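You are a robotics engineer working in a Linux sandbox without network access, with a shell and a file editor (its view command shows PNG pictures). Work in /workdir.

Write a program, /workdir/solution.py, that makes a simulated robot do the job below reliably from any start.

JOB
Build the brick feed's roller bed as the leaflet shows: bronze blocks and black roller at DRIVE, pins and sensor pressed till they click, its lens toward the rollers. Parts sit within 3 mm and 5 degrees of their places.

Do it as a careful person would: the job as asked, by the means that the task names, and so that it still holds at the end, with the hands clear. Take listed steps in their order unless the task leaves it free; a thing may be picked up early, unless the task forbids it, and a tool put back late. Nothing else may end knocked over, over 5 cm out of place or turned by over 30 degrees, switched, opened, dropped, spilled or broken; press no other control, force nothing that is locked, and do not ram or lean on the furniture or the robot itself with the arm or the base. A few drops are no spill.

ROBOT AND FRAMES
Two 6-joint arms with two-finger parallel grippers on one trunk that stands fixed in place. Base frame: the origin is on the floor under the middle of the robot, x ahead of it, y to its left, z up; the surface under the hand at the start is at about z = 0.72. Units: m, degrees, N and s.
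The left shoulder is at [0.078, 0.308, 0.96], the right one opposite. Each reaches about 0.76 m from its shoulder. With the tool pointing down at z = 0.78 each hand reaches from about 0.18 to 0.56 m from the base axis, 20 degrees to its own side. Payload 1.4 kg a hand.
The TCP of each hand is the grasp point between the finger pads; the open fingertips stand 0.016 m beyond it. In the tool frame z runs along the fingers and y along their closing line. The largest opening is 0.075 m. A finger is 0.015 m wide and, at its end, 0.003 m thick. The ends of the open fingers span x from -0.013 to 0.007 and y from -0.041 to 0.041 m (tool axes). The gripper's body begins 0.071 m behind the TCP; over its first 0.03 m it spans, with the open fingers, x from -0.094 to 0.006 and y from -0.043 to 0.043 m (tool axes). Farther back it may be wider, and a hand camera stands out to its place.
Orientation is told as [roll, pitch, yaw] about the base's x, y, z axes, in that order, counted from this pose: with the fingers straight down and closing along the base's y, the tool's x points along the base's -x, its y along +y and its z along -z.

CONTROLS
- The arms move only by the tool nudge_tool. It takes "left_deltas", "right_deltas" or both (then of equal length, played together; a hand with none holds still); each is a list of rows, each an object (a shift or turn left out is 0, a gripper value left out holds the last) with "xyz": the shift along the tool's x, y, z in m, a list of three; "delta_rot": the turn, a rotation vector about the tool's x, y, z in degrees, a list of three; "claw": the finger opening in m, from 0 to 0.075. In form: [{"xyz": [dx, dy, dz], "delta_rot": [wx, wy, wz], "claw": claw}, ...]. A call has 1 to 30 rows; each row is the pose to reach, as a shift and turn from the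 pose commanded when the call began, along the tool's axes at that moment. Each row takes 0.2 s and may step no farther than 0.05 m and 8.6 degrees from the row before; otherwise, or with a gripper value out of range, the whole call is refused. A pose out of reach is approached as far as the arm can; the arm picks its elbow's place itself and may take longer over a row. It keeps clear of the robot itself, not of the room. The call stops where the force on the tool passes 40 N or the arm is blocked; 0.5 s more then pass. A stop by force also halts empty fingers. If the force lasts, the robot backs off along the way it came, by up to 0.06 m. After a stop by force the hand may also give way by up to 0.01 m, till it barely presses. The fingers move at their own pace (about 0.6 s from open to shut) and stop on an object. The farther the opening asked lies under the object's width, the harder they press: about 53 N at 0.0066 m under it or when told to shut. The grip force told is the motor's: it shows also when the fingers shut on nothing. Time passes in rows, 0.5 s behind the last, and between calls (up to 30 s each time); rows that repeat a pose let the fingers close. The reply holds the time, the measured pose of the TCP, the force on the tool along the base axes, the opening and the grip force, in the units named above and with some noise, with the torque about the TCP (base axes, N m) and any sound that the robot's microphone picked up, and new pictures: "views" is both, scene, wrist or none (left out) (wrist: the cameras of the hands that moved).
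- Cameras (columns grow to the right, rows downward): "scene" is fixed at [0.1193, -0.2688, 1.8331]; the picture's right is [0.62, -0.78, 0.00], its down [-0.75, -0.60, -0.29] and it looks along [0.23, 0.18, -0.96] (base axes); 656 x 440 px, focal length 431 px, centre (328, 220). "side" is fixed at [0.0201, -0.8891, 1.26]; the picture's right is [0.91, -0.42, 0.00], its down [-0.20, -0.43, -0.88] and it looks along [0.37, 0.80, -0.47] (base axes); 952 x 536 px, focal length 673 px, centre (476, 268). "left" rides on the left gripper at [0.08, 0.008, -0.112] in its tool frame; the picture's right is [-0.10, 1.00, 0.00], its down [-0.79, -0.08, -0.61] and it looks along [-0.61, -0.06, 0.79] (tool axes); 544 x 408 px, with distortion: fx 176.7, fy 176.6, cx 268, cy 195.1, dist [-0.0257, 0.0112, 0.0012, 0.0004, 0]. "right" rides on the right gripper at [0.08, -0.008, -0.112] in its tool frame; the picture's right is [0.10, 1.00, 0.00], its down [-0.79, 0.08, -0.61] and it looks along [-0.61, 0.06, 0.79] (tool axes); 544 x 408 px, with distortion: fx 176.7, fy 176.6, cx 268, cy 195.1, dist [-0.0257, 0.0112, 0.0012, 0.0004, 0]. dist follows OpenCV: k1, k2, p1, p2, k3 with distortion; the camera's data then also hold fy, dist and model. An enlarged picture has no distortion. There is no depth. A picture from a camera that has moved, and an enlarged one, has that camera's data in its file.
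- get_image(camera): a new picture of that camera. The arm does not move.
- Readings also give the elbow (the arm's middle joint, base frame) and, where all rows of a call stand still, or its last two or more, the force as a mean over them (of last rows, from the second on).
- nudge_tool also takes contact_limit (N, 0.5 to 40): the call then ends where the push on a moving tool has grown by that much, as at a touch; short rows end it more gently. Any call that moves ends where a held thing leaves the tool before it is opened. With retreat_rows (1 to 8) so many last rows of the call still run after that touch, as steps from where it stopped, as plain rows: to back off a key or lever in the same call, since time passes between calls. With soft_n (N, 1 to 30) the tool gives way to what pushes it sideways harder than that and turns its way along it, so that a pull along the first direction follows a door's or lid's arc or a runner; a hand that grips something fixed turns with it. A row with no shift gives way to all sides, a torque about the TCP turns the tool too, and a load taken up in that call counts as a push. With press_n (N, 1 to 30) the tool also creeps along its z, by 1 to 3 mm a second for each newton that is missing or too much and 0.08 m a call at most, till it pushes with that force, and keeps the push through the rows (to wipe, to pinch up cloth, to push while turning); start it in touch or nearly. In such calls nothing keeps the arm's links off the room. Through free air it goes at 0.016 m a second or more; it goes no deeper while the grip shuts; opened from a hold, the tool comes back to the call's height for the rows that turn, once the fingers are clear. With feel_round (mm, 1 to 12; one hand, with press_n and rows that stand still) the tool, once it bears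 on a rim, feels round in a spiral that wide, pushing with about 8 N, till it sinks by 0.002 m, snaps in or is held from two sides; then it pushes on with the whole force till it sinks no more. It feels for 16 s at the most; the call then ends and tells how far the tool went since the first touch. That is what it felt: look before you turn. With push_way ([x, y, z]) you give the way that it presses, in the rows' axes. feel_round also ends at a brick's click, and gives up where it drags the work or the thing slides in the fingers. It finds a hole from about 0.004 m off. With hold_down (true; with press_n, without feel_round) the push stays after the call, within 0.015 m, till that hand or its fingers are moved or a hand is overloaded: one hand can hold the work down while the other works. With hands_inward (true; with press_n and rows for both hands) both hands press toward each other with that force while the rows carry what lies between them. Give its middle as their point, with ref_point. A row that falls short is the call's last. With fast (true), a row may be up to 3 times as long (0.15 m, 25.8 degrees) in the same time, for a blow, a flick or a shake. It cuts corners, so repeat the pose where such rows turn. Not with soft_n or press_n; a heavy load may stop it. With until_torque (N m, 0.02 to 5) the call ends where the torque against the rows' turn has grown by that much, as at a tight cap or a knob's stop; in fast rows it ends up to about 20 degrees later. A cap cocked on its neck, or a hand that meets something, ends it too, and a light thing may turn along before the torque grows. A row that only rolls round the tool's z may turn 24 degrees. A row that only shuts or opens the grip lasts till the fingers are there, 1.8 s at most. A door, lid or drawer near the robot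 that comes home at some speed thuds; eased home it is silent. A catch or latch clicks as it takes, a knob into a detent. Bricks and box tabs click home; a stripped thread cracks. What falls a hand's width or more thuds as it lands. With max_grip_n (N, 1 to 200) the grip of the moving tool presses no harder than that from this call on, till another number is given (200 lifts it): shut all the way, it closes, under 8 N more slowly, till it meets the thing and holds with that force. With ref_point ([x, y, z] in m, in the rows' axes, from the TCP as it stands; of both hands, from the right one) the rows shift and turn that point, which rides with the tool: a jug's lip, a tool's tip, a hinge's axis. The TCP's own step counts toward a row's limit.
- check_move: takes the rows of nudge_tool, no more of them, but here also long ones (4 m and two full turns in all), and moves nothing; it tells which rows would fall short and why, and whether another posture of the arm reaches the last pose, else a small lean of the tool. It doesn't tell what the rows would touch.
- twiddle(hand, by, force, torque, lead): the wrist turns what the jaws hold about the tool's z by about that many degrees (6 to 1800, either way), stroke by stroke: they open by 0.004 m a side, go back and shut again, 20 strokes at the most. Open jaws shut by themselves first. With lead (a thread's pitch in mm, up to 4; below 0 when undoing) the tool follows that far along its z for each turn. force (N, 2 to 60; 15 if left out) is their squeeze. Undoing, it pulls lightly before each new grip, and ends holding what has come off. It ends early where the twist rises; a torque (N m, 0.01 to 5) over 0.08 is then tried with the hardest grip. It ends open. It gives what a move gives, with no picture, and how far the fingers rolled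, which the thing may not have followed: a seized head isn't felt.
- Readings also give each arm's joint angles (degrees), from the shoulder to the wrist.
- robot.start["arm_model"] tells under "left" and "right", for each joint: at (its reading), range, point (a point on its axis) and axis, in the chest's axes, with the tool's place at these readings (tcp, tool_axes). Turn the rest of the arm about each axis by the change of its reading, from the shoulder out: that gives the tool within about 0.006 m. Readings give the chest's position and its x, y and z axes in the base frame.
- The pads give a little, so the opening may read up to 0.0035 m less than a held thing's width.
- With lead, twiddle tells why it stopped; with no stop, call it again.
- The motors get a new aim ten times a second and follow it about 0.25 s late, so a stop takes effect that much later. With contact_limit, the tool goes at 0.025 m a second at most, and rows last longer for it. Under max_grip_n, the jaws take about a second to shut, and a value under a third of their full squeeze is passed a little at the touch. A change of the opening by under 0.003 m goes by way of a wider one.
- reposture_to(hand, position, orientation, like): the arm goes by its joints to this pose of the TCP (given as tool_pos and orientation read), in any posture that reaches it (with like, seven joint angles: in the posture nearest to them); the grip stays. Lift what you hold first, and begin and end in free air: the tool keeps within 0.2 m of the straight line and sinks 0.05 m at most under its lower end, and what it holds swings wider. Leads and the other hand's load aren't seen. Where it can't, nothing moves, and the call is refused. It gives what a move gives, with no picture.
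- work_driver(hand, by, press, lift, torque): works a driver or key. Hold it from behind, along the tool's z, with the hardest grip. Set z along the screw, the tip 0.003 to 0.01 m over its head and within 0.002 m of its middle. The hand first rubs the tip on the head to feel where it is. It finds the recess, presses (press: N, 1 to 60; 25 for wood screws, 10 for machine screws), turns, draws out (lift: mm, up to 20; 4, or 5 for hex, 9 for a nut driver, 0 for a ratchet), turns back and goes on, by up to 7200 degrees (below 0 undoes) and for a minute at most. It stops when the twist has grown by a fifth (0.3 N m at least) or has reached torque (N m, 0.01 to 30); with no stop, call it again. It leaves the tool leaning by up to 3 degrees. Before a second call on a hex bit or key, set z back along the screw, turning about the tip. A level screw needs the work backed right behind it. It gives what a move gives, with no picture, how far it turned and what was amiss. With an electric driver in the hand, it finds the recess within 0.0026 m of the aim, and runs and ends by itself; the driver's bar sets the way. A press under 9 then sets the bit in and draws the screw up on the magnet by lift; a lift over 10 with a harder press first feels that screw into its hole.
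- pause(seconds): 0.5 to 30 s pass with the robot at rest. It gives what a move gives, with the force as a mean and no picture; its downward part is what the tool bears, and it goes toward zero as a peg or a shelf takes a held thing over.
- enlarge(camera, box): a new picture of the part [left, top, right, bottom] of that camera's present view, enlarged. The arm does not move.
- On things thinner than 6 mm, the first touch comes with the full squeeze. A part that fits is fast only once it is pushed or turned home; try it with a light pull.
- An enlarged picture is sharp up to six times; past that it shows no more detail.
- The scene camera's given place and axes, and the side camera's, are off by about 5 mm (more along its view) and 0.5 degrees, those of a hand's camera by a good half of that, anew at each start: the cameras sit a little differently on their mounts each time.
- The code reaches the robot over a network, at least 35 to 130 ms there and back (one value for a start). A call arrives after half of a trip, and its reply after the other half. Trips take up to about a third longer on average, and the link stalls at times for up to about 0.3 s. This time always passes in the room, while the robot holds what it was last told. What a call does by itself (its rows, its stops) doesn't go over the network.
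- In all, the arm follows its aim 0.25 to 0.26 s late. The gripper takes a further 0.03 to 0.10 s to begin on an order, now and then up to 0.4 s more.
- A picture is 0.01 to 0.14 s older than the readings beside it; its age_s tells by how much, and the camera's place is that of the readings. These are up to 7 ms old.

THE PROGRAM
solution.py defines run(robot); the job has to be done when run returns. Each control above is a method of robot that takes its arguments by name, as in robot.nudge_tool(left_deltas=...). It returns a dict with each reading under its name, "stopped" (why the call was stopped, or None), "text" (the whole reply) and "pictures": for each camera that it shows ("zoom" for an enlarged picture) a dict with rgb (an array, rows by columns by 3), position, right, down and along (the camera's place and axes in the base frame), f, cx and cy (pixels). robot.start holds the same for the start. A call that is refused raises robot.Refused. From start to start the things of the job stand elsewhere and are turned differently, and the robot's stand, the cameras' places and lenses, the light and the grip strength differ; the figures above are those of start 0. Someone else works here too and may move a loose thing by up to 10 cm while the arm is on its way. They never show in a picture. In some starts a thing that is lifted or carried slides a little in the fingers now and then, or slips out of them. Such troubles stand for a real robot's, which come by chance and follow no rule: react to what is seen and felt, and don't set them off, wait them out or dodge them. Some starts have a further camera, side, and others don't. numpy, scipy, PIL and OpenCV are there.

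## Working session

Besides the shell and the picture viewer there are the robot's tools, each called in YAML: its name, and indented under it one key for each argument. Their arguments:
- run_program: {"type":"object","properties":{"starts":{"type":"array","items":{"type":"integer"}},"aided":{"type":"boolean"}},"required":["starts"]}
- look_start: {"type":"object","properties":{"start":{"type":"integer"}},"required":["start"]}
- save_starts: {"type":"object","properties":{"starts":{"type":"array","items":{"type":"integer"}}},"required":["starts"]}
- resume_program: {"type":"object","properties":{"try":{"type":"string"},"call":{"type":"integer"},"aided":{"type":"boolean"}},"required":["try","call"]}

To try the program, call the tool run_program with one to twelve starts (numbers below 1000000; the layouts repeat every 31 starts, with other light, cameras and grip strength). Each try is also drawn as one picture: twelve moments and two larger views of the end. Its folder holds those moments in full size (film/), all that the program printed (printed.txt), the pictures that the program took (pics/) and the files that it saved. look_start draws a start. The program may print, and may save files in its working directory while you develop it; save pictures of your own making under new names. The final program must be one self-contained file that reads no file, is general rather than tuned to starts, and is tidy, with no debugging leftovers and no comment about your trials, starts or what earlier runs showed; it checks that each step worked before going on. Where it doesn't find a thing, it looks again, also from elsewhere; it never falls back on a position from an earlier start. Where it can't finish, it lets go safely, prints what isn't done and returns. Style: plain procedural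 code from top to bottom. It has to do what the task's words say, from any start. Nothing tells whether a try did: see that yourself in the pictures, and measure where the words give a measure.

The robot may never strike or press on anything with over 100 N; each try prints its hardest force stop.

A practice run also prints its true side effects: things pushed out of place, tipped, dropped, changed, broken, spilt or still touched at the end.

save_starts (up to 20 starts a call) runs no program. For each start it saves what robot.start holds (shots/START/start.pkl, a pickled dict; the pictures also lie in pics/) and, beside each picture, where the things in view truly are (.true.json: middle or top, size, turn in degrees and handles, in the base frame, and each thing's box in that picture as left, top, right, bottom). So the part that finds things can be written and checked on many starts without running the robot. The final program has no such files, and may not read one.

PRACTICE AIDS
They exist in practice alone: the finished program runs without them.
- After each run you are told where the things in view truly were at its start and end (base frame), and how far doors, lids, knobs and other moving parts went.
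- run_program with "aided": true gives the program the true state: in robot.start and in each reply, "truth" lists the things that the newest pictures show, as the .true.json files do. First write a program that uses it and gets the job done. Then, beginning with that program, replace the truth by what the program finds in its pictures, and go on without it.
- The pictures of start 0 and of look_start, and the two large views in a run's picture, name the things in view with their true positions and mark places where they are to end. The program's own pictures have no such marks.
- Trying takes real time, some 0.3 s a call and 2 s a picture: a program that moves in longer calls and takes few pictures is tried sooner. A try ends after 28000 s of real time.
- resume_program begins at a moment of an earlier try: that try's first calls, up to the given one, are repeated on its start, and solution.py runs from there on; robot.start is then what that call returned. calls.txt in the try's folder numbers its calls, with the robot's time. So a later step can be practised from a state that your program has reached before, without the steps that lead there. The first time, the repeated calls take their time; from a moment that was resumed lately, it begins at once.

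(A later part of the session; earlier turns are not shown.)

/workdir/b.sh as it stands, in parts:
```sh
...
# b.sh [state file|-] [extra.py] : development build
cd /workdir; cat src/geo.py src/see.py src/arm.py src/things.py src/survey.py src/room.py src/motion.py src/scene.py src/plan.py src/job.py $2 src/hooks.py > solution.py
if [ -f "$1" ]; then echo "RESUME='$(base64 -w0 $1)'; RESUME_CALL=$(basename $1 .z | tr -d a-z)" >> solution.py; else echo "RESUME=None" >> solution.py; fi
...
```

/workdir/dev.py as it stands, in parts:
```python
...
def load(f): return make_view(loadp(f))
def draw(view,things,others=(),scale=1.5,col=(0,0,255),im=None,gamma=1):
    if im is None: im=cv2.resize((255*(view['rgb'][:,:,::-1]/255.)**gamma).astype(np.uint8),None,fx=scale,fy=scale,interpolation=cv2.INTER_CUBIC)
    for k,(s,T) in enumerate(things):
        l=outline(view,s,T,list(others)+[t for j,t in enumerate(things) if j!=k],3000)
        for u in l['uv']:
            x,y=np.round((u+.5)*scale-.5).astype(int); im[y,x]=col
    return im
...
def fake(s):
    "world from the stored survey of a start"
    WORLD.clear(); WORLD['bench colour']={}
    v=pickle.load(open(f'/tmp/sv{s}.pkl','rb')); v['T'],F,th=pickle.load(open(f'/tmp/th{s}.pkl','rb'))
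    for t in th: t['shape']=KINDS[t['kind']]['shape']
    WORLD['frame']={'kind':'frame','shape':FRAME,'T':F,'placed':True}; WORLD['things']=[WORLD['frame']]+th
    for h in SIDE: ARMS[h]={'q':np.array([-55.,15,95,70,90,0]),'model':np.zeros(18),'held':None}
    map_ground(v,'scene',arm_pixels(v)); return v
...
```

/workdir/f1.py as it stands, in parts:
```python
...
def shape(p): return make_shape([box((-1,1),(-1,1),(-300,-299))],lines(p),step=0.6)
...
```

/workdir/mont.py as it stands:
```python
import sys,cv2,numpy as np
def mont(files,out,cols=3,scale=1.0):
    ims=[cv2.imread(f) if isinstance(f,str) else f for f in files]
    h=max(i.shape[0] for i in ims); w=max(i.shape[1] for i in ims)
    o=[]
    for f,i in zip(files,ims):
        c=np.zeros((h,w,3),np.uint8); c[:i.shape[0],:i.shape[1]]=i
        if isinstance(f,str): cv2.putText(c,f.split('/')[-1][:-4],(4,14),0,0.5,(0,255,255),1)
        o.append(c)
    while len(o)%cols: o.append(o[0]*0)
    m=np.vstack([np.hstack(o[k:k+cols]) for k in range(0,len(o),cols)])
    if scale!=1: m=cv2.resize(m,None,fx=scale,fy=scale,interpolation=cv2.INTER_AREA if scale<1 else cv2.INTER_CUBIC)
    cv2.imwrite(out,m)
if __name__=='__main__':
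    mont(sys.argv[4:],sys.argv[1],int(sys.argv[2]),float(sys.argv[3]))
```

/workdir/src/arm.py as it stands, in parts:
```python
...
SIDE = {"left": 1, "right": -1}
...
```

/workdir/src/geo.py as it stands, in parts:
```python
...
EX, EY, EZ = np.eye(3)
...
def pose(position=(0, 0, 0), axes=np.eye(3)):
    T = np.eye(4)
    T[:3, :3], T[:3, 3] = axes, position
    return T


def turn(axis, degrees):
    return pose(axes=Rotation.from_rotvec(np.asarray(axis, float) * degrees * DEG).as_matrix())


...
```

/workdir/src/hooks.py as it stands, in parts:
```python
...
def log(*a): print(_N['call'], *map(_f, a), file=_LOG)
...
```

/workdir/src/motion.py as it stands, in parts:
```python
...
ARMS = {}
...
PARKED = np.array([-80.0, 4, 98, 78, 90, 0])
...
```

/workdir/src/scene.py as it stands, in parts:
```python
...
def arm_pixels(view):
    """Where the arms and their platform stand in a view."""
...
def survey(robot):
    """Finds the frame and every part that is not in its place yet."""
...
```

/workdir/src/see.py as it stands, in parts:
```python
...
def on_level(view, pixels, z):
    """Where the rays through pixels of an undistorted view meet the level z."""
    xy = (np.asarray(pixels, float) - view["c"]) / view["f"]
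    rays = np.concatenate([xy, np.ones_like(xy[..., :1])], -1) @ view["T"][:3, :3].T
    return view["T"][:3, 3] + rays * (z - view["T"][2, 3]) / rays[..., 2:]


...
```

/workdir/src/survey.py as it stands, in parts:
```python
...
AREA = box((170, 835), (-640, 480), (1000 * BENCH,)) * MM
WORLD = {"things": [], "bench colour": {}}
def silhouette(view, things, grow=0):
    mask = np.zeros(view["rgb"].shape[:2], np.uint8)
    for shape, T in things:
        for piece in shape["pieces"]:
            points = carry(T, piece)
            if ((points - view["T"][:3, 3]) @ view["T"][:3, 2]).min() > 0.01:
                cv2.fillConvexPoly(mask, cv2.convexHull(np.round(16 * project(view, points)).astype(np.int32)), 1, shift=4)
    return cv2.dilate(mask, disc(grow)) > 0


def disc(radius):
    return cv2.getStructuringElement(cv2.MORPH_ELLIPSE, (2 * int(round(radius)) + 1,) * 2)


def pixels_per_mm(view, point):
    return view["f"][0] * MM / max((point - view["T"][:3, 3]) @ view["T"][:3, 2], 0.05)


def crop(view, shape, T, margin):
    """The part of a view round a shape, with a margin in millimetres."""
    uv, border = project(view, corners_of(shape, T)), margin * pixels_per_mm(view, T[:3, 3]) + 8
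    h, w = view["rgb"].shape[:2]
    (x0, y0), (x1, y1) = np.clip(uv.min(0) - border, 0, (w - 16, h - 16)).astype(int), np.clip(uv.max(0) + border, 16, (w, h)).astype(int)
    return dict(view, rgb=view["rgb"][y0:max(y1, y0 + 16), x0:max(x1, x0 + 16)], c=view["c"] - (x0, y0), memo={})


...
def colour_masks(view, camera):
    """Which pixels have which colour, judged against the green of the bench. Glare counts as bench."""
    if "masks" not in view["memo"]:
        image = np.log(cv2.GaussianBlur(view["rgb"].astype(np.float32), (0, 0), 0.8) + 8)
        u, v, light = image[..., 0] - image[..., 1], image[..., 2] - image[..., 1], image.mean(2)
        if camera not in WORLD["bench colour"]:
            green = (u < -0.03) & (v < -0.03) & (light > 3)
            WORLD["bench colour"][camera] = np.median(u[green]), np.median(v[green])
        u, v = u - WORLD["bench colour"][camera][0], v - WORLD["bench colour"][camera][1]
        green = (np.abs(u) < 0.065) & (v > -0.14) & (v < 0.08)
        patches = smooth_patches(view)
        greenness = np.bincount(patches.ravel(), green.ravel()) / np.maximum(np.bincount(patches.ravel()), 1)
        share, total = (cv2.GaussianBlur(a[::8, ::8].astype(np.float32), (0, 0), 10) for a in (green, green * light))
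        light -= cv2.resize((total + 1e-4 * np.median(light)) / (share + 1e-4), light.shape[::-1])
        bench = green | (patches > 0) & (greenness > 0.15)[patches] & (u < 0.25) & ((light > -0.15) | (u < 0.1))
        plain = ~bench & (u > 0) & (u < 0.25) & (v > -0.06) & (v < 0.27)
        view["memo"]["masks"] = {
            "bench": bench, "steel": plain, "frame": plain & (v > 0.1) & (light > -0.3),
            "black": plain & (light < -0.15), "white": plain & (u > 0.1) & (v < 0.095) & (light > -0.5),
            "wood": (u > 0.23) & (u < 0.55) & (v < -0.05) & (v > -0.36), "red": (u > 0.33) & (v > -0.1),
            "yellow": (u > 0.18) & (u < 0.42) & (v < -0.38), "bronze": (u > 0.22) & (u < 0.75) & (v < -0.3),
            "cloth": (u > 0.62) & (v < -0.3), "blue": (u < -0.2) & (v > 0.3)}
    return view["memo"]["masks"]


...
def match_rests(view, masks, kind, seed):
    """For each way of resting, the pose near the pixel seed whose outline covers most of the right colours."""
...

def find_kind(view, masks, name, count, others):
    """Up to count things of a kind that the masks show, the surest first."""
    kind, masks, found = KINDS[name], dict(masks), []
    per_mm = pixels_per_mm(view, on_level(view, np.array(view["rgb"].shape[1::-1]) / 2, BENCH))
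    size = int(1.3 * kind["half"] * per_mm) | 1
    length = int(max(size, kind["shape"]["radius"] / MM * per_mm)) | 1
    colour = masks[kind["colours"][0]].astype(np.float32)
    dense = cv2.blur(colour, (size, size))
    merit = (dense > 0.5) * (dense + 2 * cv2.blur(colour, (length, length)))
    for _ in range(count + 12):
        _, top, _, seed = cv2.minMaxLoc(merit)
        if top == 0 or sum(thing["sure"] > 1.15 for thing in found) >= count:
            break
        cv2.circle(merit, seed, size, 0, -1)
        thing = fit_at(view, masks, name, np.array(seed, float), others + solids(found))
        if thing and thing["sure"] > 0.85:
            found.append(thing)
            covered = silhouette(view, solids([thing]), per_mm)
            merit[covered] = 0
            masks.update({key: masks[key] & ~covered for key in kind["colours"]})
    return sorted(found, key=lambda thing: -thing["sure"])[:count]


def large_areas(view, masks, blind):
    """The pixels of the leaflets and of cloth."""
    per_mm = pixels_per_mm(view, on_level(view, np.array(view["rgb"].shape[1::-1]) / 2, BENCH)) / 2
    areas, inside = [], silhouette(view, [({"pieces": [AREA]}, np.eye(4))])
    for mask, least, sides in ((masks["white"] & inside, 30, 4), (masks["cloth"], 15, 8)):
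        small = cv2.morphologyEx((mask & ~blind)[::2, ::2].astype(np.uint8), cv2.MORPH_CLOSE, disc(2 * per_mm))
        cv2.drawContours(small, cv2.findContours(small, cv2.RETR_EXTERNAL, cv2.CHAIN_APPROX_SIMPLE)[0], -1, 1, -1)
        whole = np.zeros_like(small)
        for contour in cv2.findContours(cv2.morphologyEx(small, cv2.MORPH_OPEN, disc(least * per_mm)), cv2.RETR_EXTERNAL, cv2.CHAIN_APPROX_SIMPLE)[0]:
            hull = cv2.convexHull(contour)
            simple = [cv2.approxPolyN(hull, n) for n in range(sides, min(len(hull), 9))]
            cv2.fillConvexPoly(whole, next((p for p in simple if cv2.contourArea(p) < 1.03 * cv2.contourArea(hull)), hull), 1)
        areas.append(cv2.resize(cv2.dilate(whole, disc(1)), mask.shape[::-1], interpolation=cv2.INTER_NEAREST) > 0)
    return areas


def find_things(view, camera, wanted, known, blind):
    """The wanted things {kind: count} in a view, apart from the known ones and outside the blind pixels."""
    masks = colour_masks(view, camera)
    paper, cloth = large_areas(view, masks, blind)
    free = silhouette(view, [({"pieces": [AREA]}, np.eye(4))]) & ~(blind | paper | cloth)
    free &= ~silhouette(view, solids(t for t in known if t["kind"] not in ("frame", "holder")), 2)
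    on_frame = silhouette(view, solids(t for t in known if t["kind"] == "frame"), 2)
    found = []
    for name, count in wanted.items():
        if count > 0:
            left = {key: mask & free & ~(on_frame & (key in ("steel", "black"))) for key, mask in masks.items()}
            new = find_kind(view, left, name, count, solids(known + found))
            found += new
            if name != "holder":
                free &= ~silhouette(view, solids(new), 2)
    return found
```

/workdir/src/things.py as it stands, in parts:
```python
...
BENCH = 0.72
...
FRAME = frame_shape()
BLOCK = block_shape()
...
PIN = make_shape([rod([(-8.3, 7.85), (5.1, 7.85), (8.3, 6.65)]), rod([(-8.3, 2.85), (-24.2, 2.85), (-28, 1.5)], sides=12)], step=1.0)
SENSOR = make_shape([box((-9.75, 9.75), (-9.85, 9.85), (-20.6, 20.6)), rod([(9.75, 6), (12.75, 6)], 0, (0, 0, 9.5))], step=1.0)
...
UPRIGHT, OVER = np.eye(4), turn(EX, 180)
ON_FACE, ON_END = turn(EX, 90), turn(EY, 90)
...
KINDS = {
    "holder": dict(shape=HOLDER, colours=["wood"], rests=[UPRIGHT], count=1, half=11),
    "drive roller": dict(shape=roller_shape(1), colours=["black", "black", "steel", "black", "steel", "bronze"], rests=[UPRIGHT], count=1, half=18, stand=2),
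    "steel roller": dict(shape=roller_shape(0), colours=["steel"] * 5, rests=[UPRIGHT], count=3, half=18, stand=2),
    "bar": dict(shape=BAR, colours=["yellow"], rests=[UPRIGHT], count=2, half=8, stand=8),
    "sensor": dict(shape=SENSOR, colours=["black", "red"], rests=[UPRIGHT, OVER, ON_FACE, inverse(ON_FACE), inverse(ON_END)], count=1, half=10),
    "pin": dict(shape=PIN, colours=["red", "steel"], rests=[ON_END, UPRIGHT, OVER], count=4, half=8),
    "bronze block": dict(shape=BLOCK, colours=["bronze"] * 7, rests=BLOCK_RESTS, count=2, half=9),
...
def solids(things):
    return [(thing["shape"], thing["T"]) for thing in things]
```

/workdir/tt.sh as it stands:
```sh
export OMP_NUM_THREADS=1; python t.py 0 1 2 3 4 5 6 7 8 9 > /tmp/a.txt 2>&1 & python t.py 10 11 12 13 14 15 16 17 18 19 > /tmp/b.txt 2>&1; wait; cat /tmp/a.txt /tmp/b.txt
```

```bash
cd /workdir && export OMP_NUM_THREADS=1 && python mont.py pics/a.png 2 0.85 /tmp/ov3.png /tmp/ov10.png /tmp/ov12.png /tmp/ov15.png; cat > q3.py <<'E'
exec(open('dev.py').read())
for s in range(20):
    v=pickle.load(open(f'/tmp/sv{s}.pkl','rb')); v['T'],F,th=pickle.load(open(f'/tmp/th{s}.pkl','rb'))
    for t in th: t['shape']=KINDS[t['kind']]['shape']
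    tr=json.load(open(glob.glob(f'shots/{s}/pics/*scene*.true.json')[0])); tr=tr['things'] if isinstance(tr,dict) else tr
    off=np.median([min((x['T'][:3,3]-t['centre'] for x in th),key=np.linalg.norm) for t in tr[:2]+tr[8:]],0)*(1,1,0)
    image=np.log(cv2.GaussianBlur(v['rgb'].astype(np.float32),(0,0),.8)+8); u,w,l=image[...,0]-image[...,1],image[...,2]-image[...,1],image.mean(2)
    g=(u<-.03)&(w<-.03)&(l>3); u0,w0=np.median(u[g]),np.median(w[g]); out='%d b(%.2f %.2f)'%(s,u0,w0)
    def st(things):
        m=silhouette(v,things); r=cv2.dilate(m.astype(np.uint8),disc(40))>0; r&=~(cv2.dilate(m.astype(np.uint8),disc(20))>0); m=cv2.erode(m.astype(np.uint8),disc(3))>0
        return '(%.2f %.2f %.2f|%.2f %.2f)'%(np.median(u[m])-u0,np.median(w[m])-w0,np.median(l[m])-np.median(l[r]),np.median(u[r])-u0,np.median(w[r])-w0)
    out+=' nyl'+st([(BLOCK,pose(t['centre']+off)@turn(EZ,t['yaw'])) for t in tr if 'nylon' in t['name']])
    out+=' frame'+st([(FRAME,F)])+' drv'+st(solids(t for t in th if t['kind']=='drive roller'))
    se=[t for t in th if t['kind']=='sensor']
    if se: out+=' sen'+st(solids(se))
    print(out)
E
python q3.py
```

```text
0 b(-0.12 -0.16) nyl(0.17 0.03 0.18|0.00 0.00) frame(0.13 0.18 0.33|0.01 -0.00) drv(0.16 0.12 -0.65|0.02 0.00)
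1 b(-0.14 -0.10) nyl(0.18 0.04 0.27|0.02 0.01) frame(0.12 0.18 0.47|0.01 0.01) drv(0.16 0.13 -0.68|0.01 -0.01) sen(0.14 0.10 -0.73|-0.02 -0.02)
2 b(-0.16 -0.14) nyl(0.18 0.03 0.16|0.00 -0.00) frame(0.13 0.18 0.36|0.01 0.00) drv(0.16 0.13 -0.64|0.04 0.02) sen(0.15 0.13 -0.34|0.03 0.03)
3 b(-0.13 -0.14) nyl(0.17 0.03 0.17|0.00 -0.01) frame(0.14 0.18 0.29|0.02 -0.00) drv(0.16 0.14 -0.66|0.02 0.00) sen(0.15 0.15 -0.22|0.02 0.02)
4 b(-0.17 -0.09) nyl(0.18 0.04 0.23|0.01 0.00) frame(0.12 0.19 0.37|0.01 0.01) drv(0.16 0.12 -0.63|0.01 0.01) sen(0.14 0.14 -0.37|-0.00 0.01)
5 b(-0.09 -0.16) nyl(0.16 0.04 0.32|0.00 -0.00) frame(0.12 0.17 0.43|0.02 -0.00) drv(0.16 0.13 -0.73|0.02 -0.00) sen(0.15 0.12 -0.28|0.01 0.00)
6 b(-0.16 -0.18) nyl(0.18 0.02 0.21|0.01 -0.01) frame(0.13 0.19 0.36|0.03 -0.01) drv(0.16 0.15 -0.66|0.02 0.01) sen(0.16 0.13 -0.40|0.02 0.01)
7 b(-0.16 -0.12) nyl(0.16 0.04 0.26|0.01 -0.00) frame(0.13 0.18 0.35|0.01 -0.00) drv(0.16 0.14 -0.71|0.02 0.00) sen(0.16 0.13 -0.25|0.01 0.01)
8 b(-0.09 -0.17) nyl(0.17 0.04 0.30|0.01 0.00) frame(0.12 0.19 0.45|0.01 0.01) drv(0.18 0.10 -0.65|0.02 -0.02) sen(0.14 0.13 -0.38|0.00 -0.02)
9 b(-0.15 -0.10) nyl(0.17 0.04 0.27|-0.01 -0.00) frame(0.14 0.18 0.33|0.02 0.00) drv(0.17 0.13 -0.71|0.03 0.01) sen(0.17 0.13 -0.36|0.03 0.02)
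10 b(-0.14 -0.18) nyl(0.18 0.04 0.19|0.01 -0.00) frame(0.13 0.19 0.27|-0.00 0.00) drv(0.16 0.15 -0.63|0.01 0.01) sen(0.15 0.10 -0.79|0.01 0.01)
11 b(-0.14 -0.13) nyl(0.17 0.05 0.26|0.00 0.02) frame(0.12 0.19 0.33|0.00 0.01) drv(0.18 0.11 -0.62|0.02 -0.03) sen(0.15 0.13 -0.47|0.00 -0.03)
12 b(-0.17 -0.09) nyl(0.17 0.02 0.19|-0.01 -0.01) frame(0.12 0.17 0.31|-0.00 -0.01) drv(0.15 0.13 -0.69|0.02 0.01) sen(0.15 0.12 -0.31|0.02 0.02)
13 b(-0.14 -0.19) nyl(0.18 0.03 0.19|-0.00 0.00) frame(0.13 0.18 0.35|0.02 0.01) drv(0.17 0.13 -0.55|0.03 0.01) sen(0.16 0.13 -0.42|0.01 -0.01)
14 b(-0.11 -0.20) nyl(0.16 0.02 0.14|0.00 -0.01) frame(0.13 0.19 0.33|0.02 0.00) drv(0.16 0.13 -0.72|0.07 0.02)
15 b(-0.15 -0.10) nyl(0.19 0.04 0.21|0.01 -0.00) frame(0.13 0.19 0.31|0.01 0.00) drv(0.17 0.14 -0.65|0.01 0.01) sen(0.16 0.13 -0.46|-0.00 0.00)
16 b(-0.15 -0.11) nyl(0.18 0.03 0.17|0.00 -0.01) frame(0.13 0.18 0.36|0.01 -0.00) drv(0.15 0.15 -0.62|0.02 0.02) sen(0.14 0.14 -0.42|0.00 0.02)
17 b(-0.15 -0.12) nyl(0.17 0.03 0.29|-0.00 -0.00) frame(0.13 0.18 0.37|0.00 -0.00) drv(0.16 0.14 -0.66|0.02 0.01) sen(0.15 0.13 -0.30|0.01 0.01)
18 b(-0.13 -0.11) nyl(0.16 0.06 0.30|0.01 0.00) frame(0.12 0.18 0.41|0.01 0.01) drv(0.16 0.13 -0.71|0.02 0.02) sen(0.15 0.13 -0.24|0.02 0.02)
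19 b(-0.14 -0.09) nyl(0.17 0.04 0.31|0.01 0.00) frame(0.12 0.17 0.46|0.01 0.00) drv(0.16 0.12 -0.68|0.02 0.01) sen(0.15 0.13 -0.31|0.01 0.00)
```

View /workdir/pics/a.png

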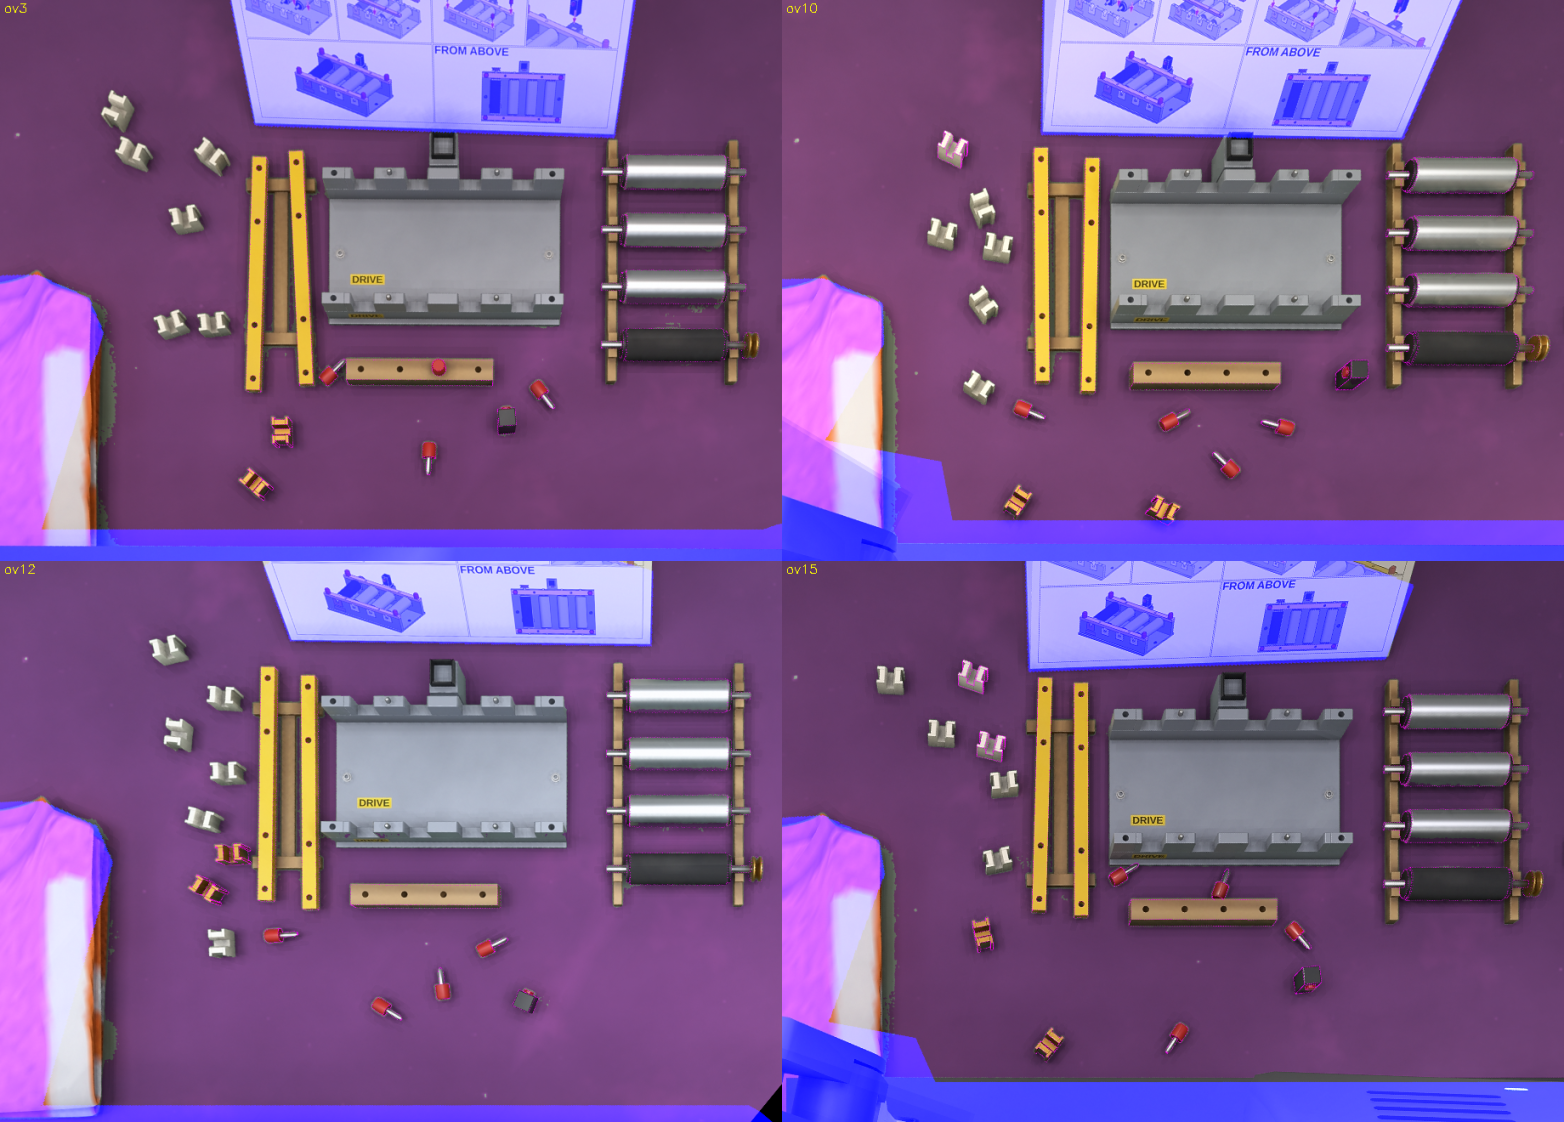

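```bash
cd /workdir && export OMP_NUM_THREADS=1 && cat > q4.py <<'E'
exec(open('dev.py').read())
s=int(sys.argv[1]); kinds=sys.argv[2:]
WORLD['bench colour']={}
v=pickle.load(open(f'/tmp/sv{s}.pkl','rb')); v['T'],F,th=pickle.load(open(f'/tmp/th{s}.pkl','rb'))
for t in th: t['shape']=KINDS[t['kind']]['shape']
for h in SIDE: ARMS[h]={'q':PARKED,'model':np.zeros(18),'held':None}
fr={'kind':'frame','shape':FRAME,'T':F}; WORLD['frame']=fr; WORLD['placed']=[]
_f=fit_at
def fit_at(view,masks,name,seed,others):
    r=_f(view,masks,name,seed,others); print(name,(on_level(view,seed,.73)*1000).astype(int),[(round(float(a),2),round(float(b),2)) for a,b,_ in match_rests(view,masks,KINDS[name],seed)],r and round(r['sure'],2)); return r
find_things(v,'scene',{k:KINDS[k]['count'] for k in kinds},[fr]+[t for t in th if t['kind'] not in kinds and list(KINDS).index(t['kind'])<list(KINDS).index(kinds[0])],arm_pixels(v))
E
python q4.py 3 "nylon block" | head -8; python q4.py 0 sensor | head -8; python q4.py 0 "steel roller" | head -8;  python q4.py 6 holder | head -5; python q4.py 4 pin | head -8; python q4.py 14 sensor | head -8
```

```text
nylon block [ 811 -594  730] [(0.92, 1.0), (0.92, 1.0), (1.0, 1.0), (0.94, 1.0)] 0.47
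nylon block [ 811 -606  730] [(0.92, 1.0), (0.92, 1.0), (1.0, 1.0), (0.94, 1.0)] 0.48
nylon block [ 811 -618  730] [(0.93, 1.0), (0.93, 1.0), (1.0, 1.0), (0.95, 1.0)] 0.47
nylon block [ 796 -594  730] [(0.92, 1.0), (0.92, 1.0), (1.0, 1.0), (0.94, 1.0)] 0.47
nylon block [ 797 -606  730] [(0.92, 1.0), (0.92, 1.0), (1.0, 1.0), (0.94, 1.0)] 0.48
nylon block [ 796 -618  730] [(0.93, 1.0), (0.92, 1.0), (1.0, 1.0), (0.95, 1.0)] 0.47
nylon block [ 781 -593  730] [(0.91, 1.0), (0.92, 1.0), (1.0, 1.0), (0.94, 1.0)] 0.53
nylon block [ 782 -606  730] [(0.91, 1.0), (0.92, 1.0), (1.0, 1.0), (0.94, 1.0)] 0.48
sensor [ 371 -586  730] [] None
sensor [339 226 730] [] None
sensor [353 225 730] [] None
sensor [325 226 730] [] None
sensor [366 225 730] [] None
sensor [312 227 730] [] None
sensor [ 357 -340  730] [] None
sensor [380 225 730] [] None
steel roller [ 541 -447  730] [(1.0, 0.81)] 1.0
steel roller [ 609 -440  729] [(1.0, 0.75)] 1.15
steel roller [ 482 -451  730] [(1.0, 0.7)] 0.84
steel roller [ 481 -421  730] [(1.0, 0.72)] 0.85
steel roller [ 482 -399  729] [(1.0, 0.72)] 0.84
steel roller [ 482 -472  730] [(1.0, 0.69)] 0.83
steel roller [228 273 730] [(1.0, 0.27)] 0.35
steel roller [204 271 730] [(1.0, 0.28)] 0.37
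holder [ 506 -586  730] [(1.0, 0.78)] 1.07
holder [ 518 -569  730] [] None
holder [ 518 -555  730] [] None
holder [ 517 -510  730] [] None
holder [ 517 -496  730] [] None
pin [ 458 -194  730] [(1.0, 0.64), (0.98, 0.97), (0.52, 0.53)] 1.2
pin [ 354 -193  730] [(1.0, 0.95), (0.64, 0.98), (0.35, 0.55)] 1.31
pin [340 -81 730] [(1.0, 0.9), (0.65, 0.96), (0.37, 0.57)] 1.27
pin [440 -98 730] [(1.0, 0.54)] None
sensor [ 380 -435  730] [] None
sensor [348 377 730] [] None
sensor [334 378 730] [] None
sensor [460 388 730] [] None
sensor [362 377 730] [] None
sensor [237 383 730] [] None
sensor [320 379 730] [] None
sensor [223 382 730] [] None
```

```bash
cd /workdir && export OMP_NUM_THREADS=1 && python - <<'E'
import re
s=open('src/survey.py').read()
s=s.replace('''    merit = (dense > 0.5) * (dense + 2 * cv2.blur(colour, (length, length)))
    for _ in range(count + 12):
        _, top, _, seed = cv2.minMaxLoc(merit)
        if top == 0 or sum(thing["sure"] > 1.15 for thing in found) >= count:
            break
        cv2.circle(merit, seed, size, 0, -1)
''','''    merit = (dense > 0.5) * (2 + 3 * dense + 2 * cv2.blur(colour, (length, length)) - 6 * cv2.blur(colour, (4 * length, 4 * length)))
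    for _ in range(count + 20):
        _, top, _, seed = cv2.minMaxLoc(merit)
        if top <= 0 or sum(thing["sure"] > 1.1 for thing in found) >= count:
            break
        cv2.circle(merit, seed, max(size, length // 3), 0, -1)
''')
s=s.replace('''"black": plain & (light < -0.15), ''','''"black": plain & (u > 0.07) & (v > 0.04) & (light < -0.1), ''')
s=s.replace('''& ~(blind | paper | cloth)
    free &=''','''& ~(blind | paper | cloth)
    free &=''')
open('src/survey.py','w').write(s)
s=open('src/things.py').read()
s=s.replace('rests=[ON_END, UPRIGHT, OVER], count=4','rests=[turn(EY, a) for a in (90, 0, 180, 25, 50, 115)], count=4')
open('src/things.py','w').write(s)
E
sh tt.sh; cat > q5.py <<'E'
exec(open('dev.py').read())
ims=[]
for s,p,w in eval(sys.argv[1]):
    v=pickle.load(open(f'/tmp/sv{s}.pkl','rb')); v['T'],F,th=pickle.load(open(f'/tmp/th{s}.pkl','rb'))
    for t in th: t['shape']=KINDS[t['kind']]['shape']
    c=crop(v,PIN,pose((p[0]/1000,p[1]/1000,.73)),w); k=380/max(c['rgb'].shape[:2])
    im=draw(c,solids(th),[(FRAME,F)],k,(255,0,255),gamma=0.75); cv2.putText(im,str(s),(4,18),0,0.6,(255,255,255),2); ims.append(im)
mont(ims,'pics/a.png',4)
E
python q5.py "[(0,(482,-440),80),(4,(440,-98),25),(18,(380,-20),60),(15,(400,-70),40),(3,(383,68),35),(14,(197,49),50),(0,(357,-340),30),(6,(474,-68),20)]"
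```

```text
0 18s 20 s100 s85 err [] holder [-140   27   10] [(0, 20)]
1 19s 20 h111 s109 err [] holder [-139   27   12] [(1, 19)]
2 17s 20 s110 s104 err [] holder [-140   27   12] [(0, 20)]
3 19s 20 h110 s111 s97 s97 err [] holder [-140   27   11] [(0, 20), (0, 30)]
4 14s 20 s111 s106 s110 p108 err [] holder [-140   27   11] [(0, 19), (24, 25)]
5 13s 20 s101 err [] holder [-139   27   12] [(1, 20)]
6 15s 20 h106 s110 s94 err [] holder [ -75 -486   10] [(0, 20), (179, 8)]
7 17s 20 s110 s106 s101 err [] holder [-140   27   11] [(0, 20), (0, 30)]
8 11s 20  err [] holder [-140   27   12] [(0, 20)]
9 14s 20 s110 s108 err [] holder [-140   27   12] [(0, 20)]
10 28s 20 s106 s103 n109 err [] holder [-140   27   11] [(0, 19)]
11 15s 20  err [] holder [-139   27   11] [(0, 20), (0, 30)]
12 18s 20 s107 s97 s94 err [] holder [-140   27   11] [(0, 20)]
13 13s 20 h104 s111 err [] holder [-140   27   11] [(0, 20)]
14 14s 19 h110 s104 s85 err [] holder [-140   27   11] []
15 17s 20 s102 err [] holder [-140   27   11] [(0, 19)]
16 16s 19 s104 err [] holder [-140   27   11] []
17 14s 20 s109 s106 s103 s109 err [] holder [-140   27   11] [(0, 20)]
18 14s 20 s104 s101 s98 err [] holder [-139   27   12] [(1, 20), (0, 32)]
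19 13s 20 s109 s107 err [] holder [-141   27   12] [(0, 20)]
```

View /workdir/pics/a.png

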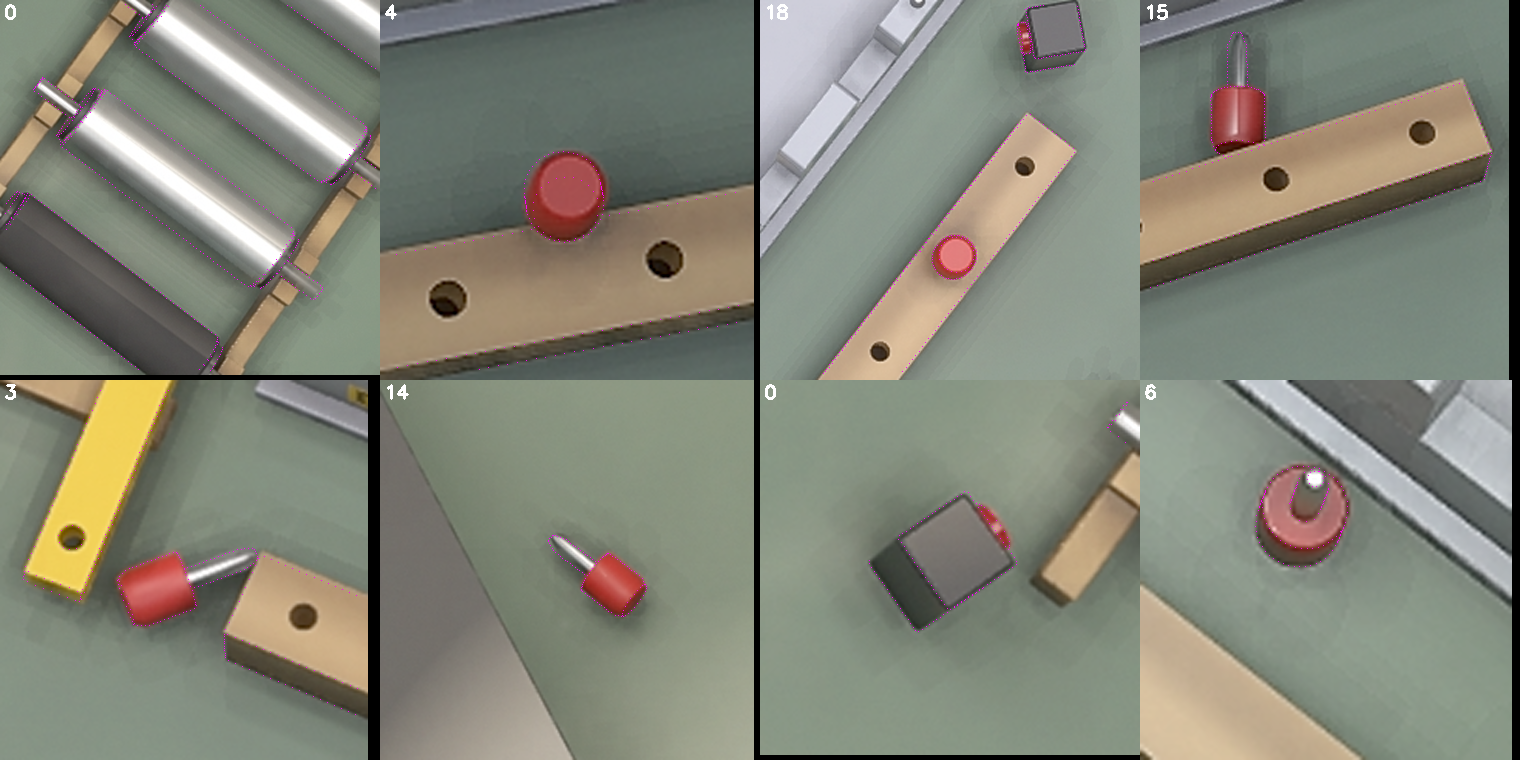

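```bash
cd /workdir && export OMP_NUM_THREADS=1 && python - <<'E'
s=open('src/survey.py').read()
s=s.replace('''"black": plain & (u > 0.07) & (v > 0.04) & (light < -0.1), ''','''"grey": plain & (u > 0.07) & (v > 0.07) & (light < 0.15) | (light < -0.6) & (u < 0.25) & (v > -0.06),
            "black": plain & (light < -0.15), ''')
s=s.replace('(key in ("steel", "black"))','(key in ("steel", "black", "grey"))').replace('thing["sure"] > 0.85','thing["sure"] > 0.78')
open('src/survey.py','w').write(s)
s=open('src/things.py').read()
s=s.replace('colours=["black", "red"]','colours=["grey", "red"]')
open('src/things.py','w').write(s)
E
python q4.py 6 holder | head -12; python q4.py 14 sensor | head -8;  python q4.py 16 sensor | head -8; python q4.py 10 "nylon block" | head -12
```

```text
holder [ 506 -586  730] [(1.0, 0.78)] 1.07
holder [ 518 -562  730] [] None
holder [ 517 -510  730] [] None
holder [ 518 -610  730] [] None
holder [476 141 730] [] None
holder [527 141 730] [] None
holder [433 -97 730] [] None
holder [589 141 730] [] None
holder [628 141 730] [] None
holder [ 500 -629  730] [] None
holder [432 -67 730] [] None
holder [ 517 -460  730] [] None
sensor [ 380 -434  730] [] None
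sensor [269 393 730] [] None
sensor [ 361 -166  730] [] None
sensor [ 383 -444  730] [] None
sensor [ 548 -564  730] [] None
sensor [283 393 730] [] None
sensor [187 392 730] [] None
sensor [ 371 -428  730] [] None
sensor [ 347 -342  730] [(1.0, 0.84), (0.92, 0.83), (0.54, 0.35)] 1.38
nylon block [635 262 730] [(1.0, 0.6), (0.91, 0.54), (0.82, 0.44), (0.79, 0.46)] 1.2
nylon block [360 232 730] [(1.0, 0.32), (0.89, 0.28)] 1.09
nylon block [536 274 730] [(1.0, 0.43), (0.88, 0.38), (0.74, 0.29), (0.81, 0.35)] 1.16
nylon block [457 228 730] [(1.0, 0.4), (0.9, 0.36), (0.88, 0.35)] 1.15
nylon block [520 208 730] [(1.0, 0.45), (0.86, 0.39), (0.81, 0.34), (0.73, 0.32)] 1.18
nylon block [572 231 730] [(1.0, 0.46), (0.91, 0.41), (0.84, 0.38)] 1.18
nylon block [ 681 -613  730] [(0.96, 1.0), (0.96, 1.0), (1.0, 1.0), (0.99, 1.0)] 0.71
nylon block [ 454 -597  730] [] None
nylon block [ 453 -545  730] [] None
nylon block [ 681 -596  730] [(0.96, 1.0), (0.96, 1.0), (1.0, 1.0), (0.98, 1.0)] 0.72
nylon block [ 807 -590  730] [(0.97, 1.0), (0.97, 1.0), (1.0, 1.0), (1.0, 1.0)] 0.54
nylon block [ 696 -610  730] [(0.96, 1.0), (0.97, 1.0), (1.0, 1.0), (0.99, 1.0)] 0.61
```

```bash
cd /workdir && export OMP_NUM_THREADS=1 && cat > q6.py <<'E'
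exec(open('dev.py').read())
ims=[]
for s,p,w,key in eval(sys.argv[1]):
    WORLD['bench colour']={}
    v=pickle.load(open(f'/tmp/sv{s}.pkl','rb')); v['T'],F,th=pickle.load(open(f'/tmp/th{s}.pkl','rb')); m=colour_masks(v,'scene')
    c=crop(v,PIN,pose((p[0]/1000,p[1]/1000,.73)),w); k=300/max(c['rgb'].shape[:2]); x0,y0=np.round(v['c']-c['c']).astype(int); h,w_=c['rgb'].shape[:2]; sl=np.s_[y0:y0+h,x0:x0+w_]
    image=np.log(cv2.GaussianBlur(c['rgb'].astype(np.float32),(0,0),.8)+8); u=image[...,0]-image[...,1]-WORLD['bench colour']['scene'][0]; vv=image[...,2]-image[...,1]-WORLD['bench colour']['scene'][1]
    for im in (c['rgb'][:,:,::-1],np.dstack([m['bench'][sl]*120,m[key][sl]*255,0*u]).astype(np.uint8),cv2.applyColorMap(np.clip(128+u*500,0,255).astype(np.uint8),cv2.COLORMAP_TURBO),cv2.applyColorMap(np.clip(128+vv*500,0,255).astype(np.uint8),cv2.COLORMAP_TURBO)):
        ims.append(cv2.resize(im,None,fx=k,fy=k))
mont(ims,'pics/a.png',4)
E
python q6.py "[(6,(433,-40),80,'wood'),(14,(361,-166),20,'grey'),(10,(360,232),20,'white')]"
```

```text
(no output)
```

View /workdir/pics/a.png

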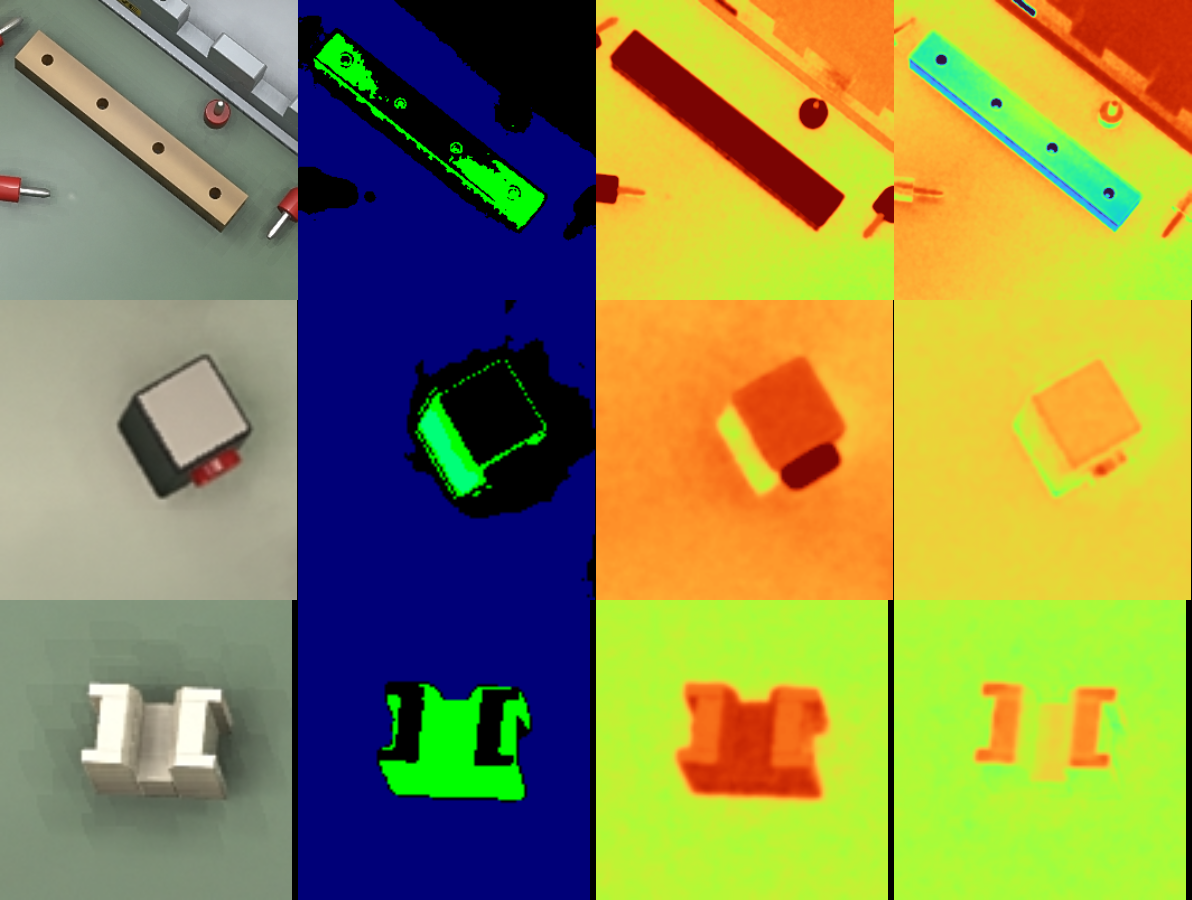

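```bash
cd /workdir && export OMP_NUM_THREADS=1 && python - <<'E'
s=open('src/survey.py').read()
a=s.index('        view["memo"]["masks"] = {'); b=s.index('    return view["memo"]["masks"]')
s=s[:a]+'''        view["memo"]["masks"] = {
            "bench": bench, "steel": plain, "frame": plain & (v > 0.1) & (light > -0.3), "black": plain & (light < -0.15),
            "grey": plain & (u > 0.11) & (v > 0.08) | (light < -0.6) & (u < 0.25) & (v > -0.06),
            "white": plain & (u > 0.1) & ((v < 0.095) & (light > -0.5) | (view["rgb"].min(2) > 215)),
            "wood": (u > 0.23) & (u < 0.55) & (v < 0.01) & (v > -0.36), "red": (u > 0.4) & (v > -0.1),
            "yellow": (u > 0.18) & (u < 0.42) & (v < -0.38), "bronze": (u > 0.22) & (u < 0.75) & (v < -0.3), "cloth": (u > 0.62) & (v < -0.3)}
'''+s[b:]
a=s.index('def find_things(')
s=s[:a]+'''def find_things(view, camera, wanted, known, blind):
    """The wanted things {kind: count} in a view, apart from the known ones and outside the blind pixels."""
    masks = colour_masks(view, camera)
    paper, cloth = large_areas(view, masks, blind)
    free = silhouette(view, [({"pieces": [AREA]}, np.eye(4))]) & ~(blind | paper | cloth)
    free &= ~silhouette(view, solids(t for t in known if t["kind"] not in ("frame", "holder")), 2)
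    on_frame = silhouette(view, solids(t for t in known if t["kind"] == "frame"), 2)
    found = []
    for bleed, (name, count) in itertools.product((0, 6), wanted.items()):
        count -= sum(thing["kind"] == name for thing in found)
        if count > 0:
            left = {key: masks[key] & free & ~(on_frame & (key in ("steel", "black", "grey") and not bleed)) for key in KINDS[name]["colours"]}
            if bleed:
                left = {key: grown(mask, bleed * bench_scale(view)) & free & (mask | ~masks["bench"]) for key, mask in left.items()}
            new = find_kind(view, left, name, count, solids(known + found), 1.0 if bleed else 0.78)
            found += new
            if name != "holder":
                free &= ~silhouette(view, solids(new), 2)
    return found
'''
s=s.replace('def find_kind(view, masks, name, count, others):','def find_kind(view, masks, name, count, others, least):').replace('thing["sure"] > 0.78','thing["sure"] > least')
s=s.replace('''    per_mm = pixels_per_mm(view, on_level(view, np.array(view["rgb"].shape[1::-1]) / 2, BENCH))
''','''    per_mm = bench_scale(view)
''').replace('pixels_per_mm(view, on_level(view, np.array(view["rgb"].shape[1::-1]) / 2, BENCH)) / 2','bench_scale(view) / 2')
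s=s.replace('''def crop(view''','''def bench_scale(view):
    return pixels_per_mm(view, on_level(view, np.array(view["rgb"].shape[1::-1]) / 2, BENCH))


def crop(view''')
s=s.replace('''def pixels_per_mm(''','''def grown(mask, radius):
    return cv2.dilate(mask.astype(np.uint8), disc(radius)) > 0


def pixels_per_mm(''').replace('return cv2.dilate(mask, disc(grow)) > 0','return grown(mask, grow)')
open('src/survey.py','w').write(s)
E
sh tt.sh
```

```text
0 14s 20 s100 s83 err [] holder [-140   27   10] [(0, 20)]
1 19s 20 h111 s109 err [] holder [-139   27   12] [(1, 20)]
2 17s 20 s110 s104 err [] holder [-140   27   12] [(0, 20)]
3 22s 20 h110 s111 s97 s97 err [] holder [-140   27   11] [(0, 20), (0, 30)]
4 31s 20 s111 s106 p105 err [] holder [-140   27   11] [(179, 20), (50, 34)]
5 17s 20 s101 err [] holder [-139   27   12] [(1, 20)]
6 14s 20 h111 s110 s94 err [] holder [ -69 -486   11] [(0, 20), (179, 8)]
7 17s 20 s110 s106 s101 err [] holder [-140   27   11] [(0, 20), (1, 30)]
8 11s 20  err [] holder [-140   27   12] [(1, 20)]
9 14s 20 s110 s108 err [] holder [-140   27   12] [(0, 20)]
10 19s 20 s106 s103 err [] holder [-140   27   11] [(0, 19)]
11 18s 20  err [] holder [-139   27   11] [(0, 20), (0, 30)]
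12 19s 20 s107 s97 s94 err [] holder [-140   27   11] [(0, 20)]
13 12s 20 s111 err [] holder [-140   27   11] [(0, 20)]
14 16s 20 h110 s104 s83 err [] holder [-140   27   11] [(1, 20)]
15 18s 20 s102 p109 err [] holder [-140   27   11] [(0, 19)]
16 18s 20 s104 err [] holder [-140   27   11] [(0, 20)]
17 14s 20 s109 s106 s103 err [] holder [-140   27   11] [(0, 20)]
18 16s 20 s104 s101 s98 err [] holder [-139   27   12] [(1, 20), (0, 32)]
19 12s 20 s109 s107 err [] holder [-141   27   12] [(0, 20)]
```

```bash
cd /workdir && export OMP_NUM_THREADS=1 && sed -i 's/thing\["sure"\] > 1.1 for/thing["sure"] > 1.15 for/' src/survey.py && sed -i 's/rests=\[UPRIGHT, OVER, ON_FACE, inverse(ON_FACE)/rests=[UPRIGHT, ON_FACE, inverse(ON_FACE)/' src/things.py && python t.py 4 6 && cat > q7.py <<'E'
exec(open('dev.py').read())
ims=[]
for s in range(20):
    v=pickle.load(open(f'/tmp/sv{s}.pkl','rb')); v['T'],F,th=pickle.load(open(f'/tmp/th{s}.pkl','rb'))
    for t in th: t['shape']=KINDS[t['kind']]['shape']
    t=[t for t in th if t['kind']=='sensor'][0]
    c=crop(v,SENSOR,t['T'],4); k=150/max(c['rgb'].shape[:2])
    im=draw(c,solids([t]),[],k,(255,255,0),gamma=0.75); cv2.putText(im,str(s),(4,14),0,0.5,(255,255,255),1); ims.append(im)
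mont(ims,'pics/a.png',7)
E
python q7.py
```

```text
4 28s 20 s111 s106 p105 err [] holder [-140   27   11] [(0, 20), (50, 34)]
6 15s 20 s110 s94 err [] holder [-140   27   12] [(0, 20), (179, 8)]
```

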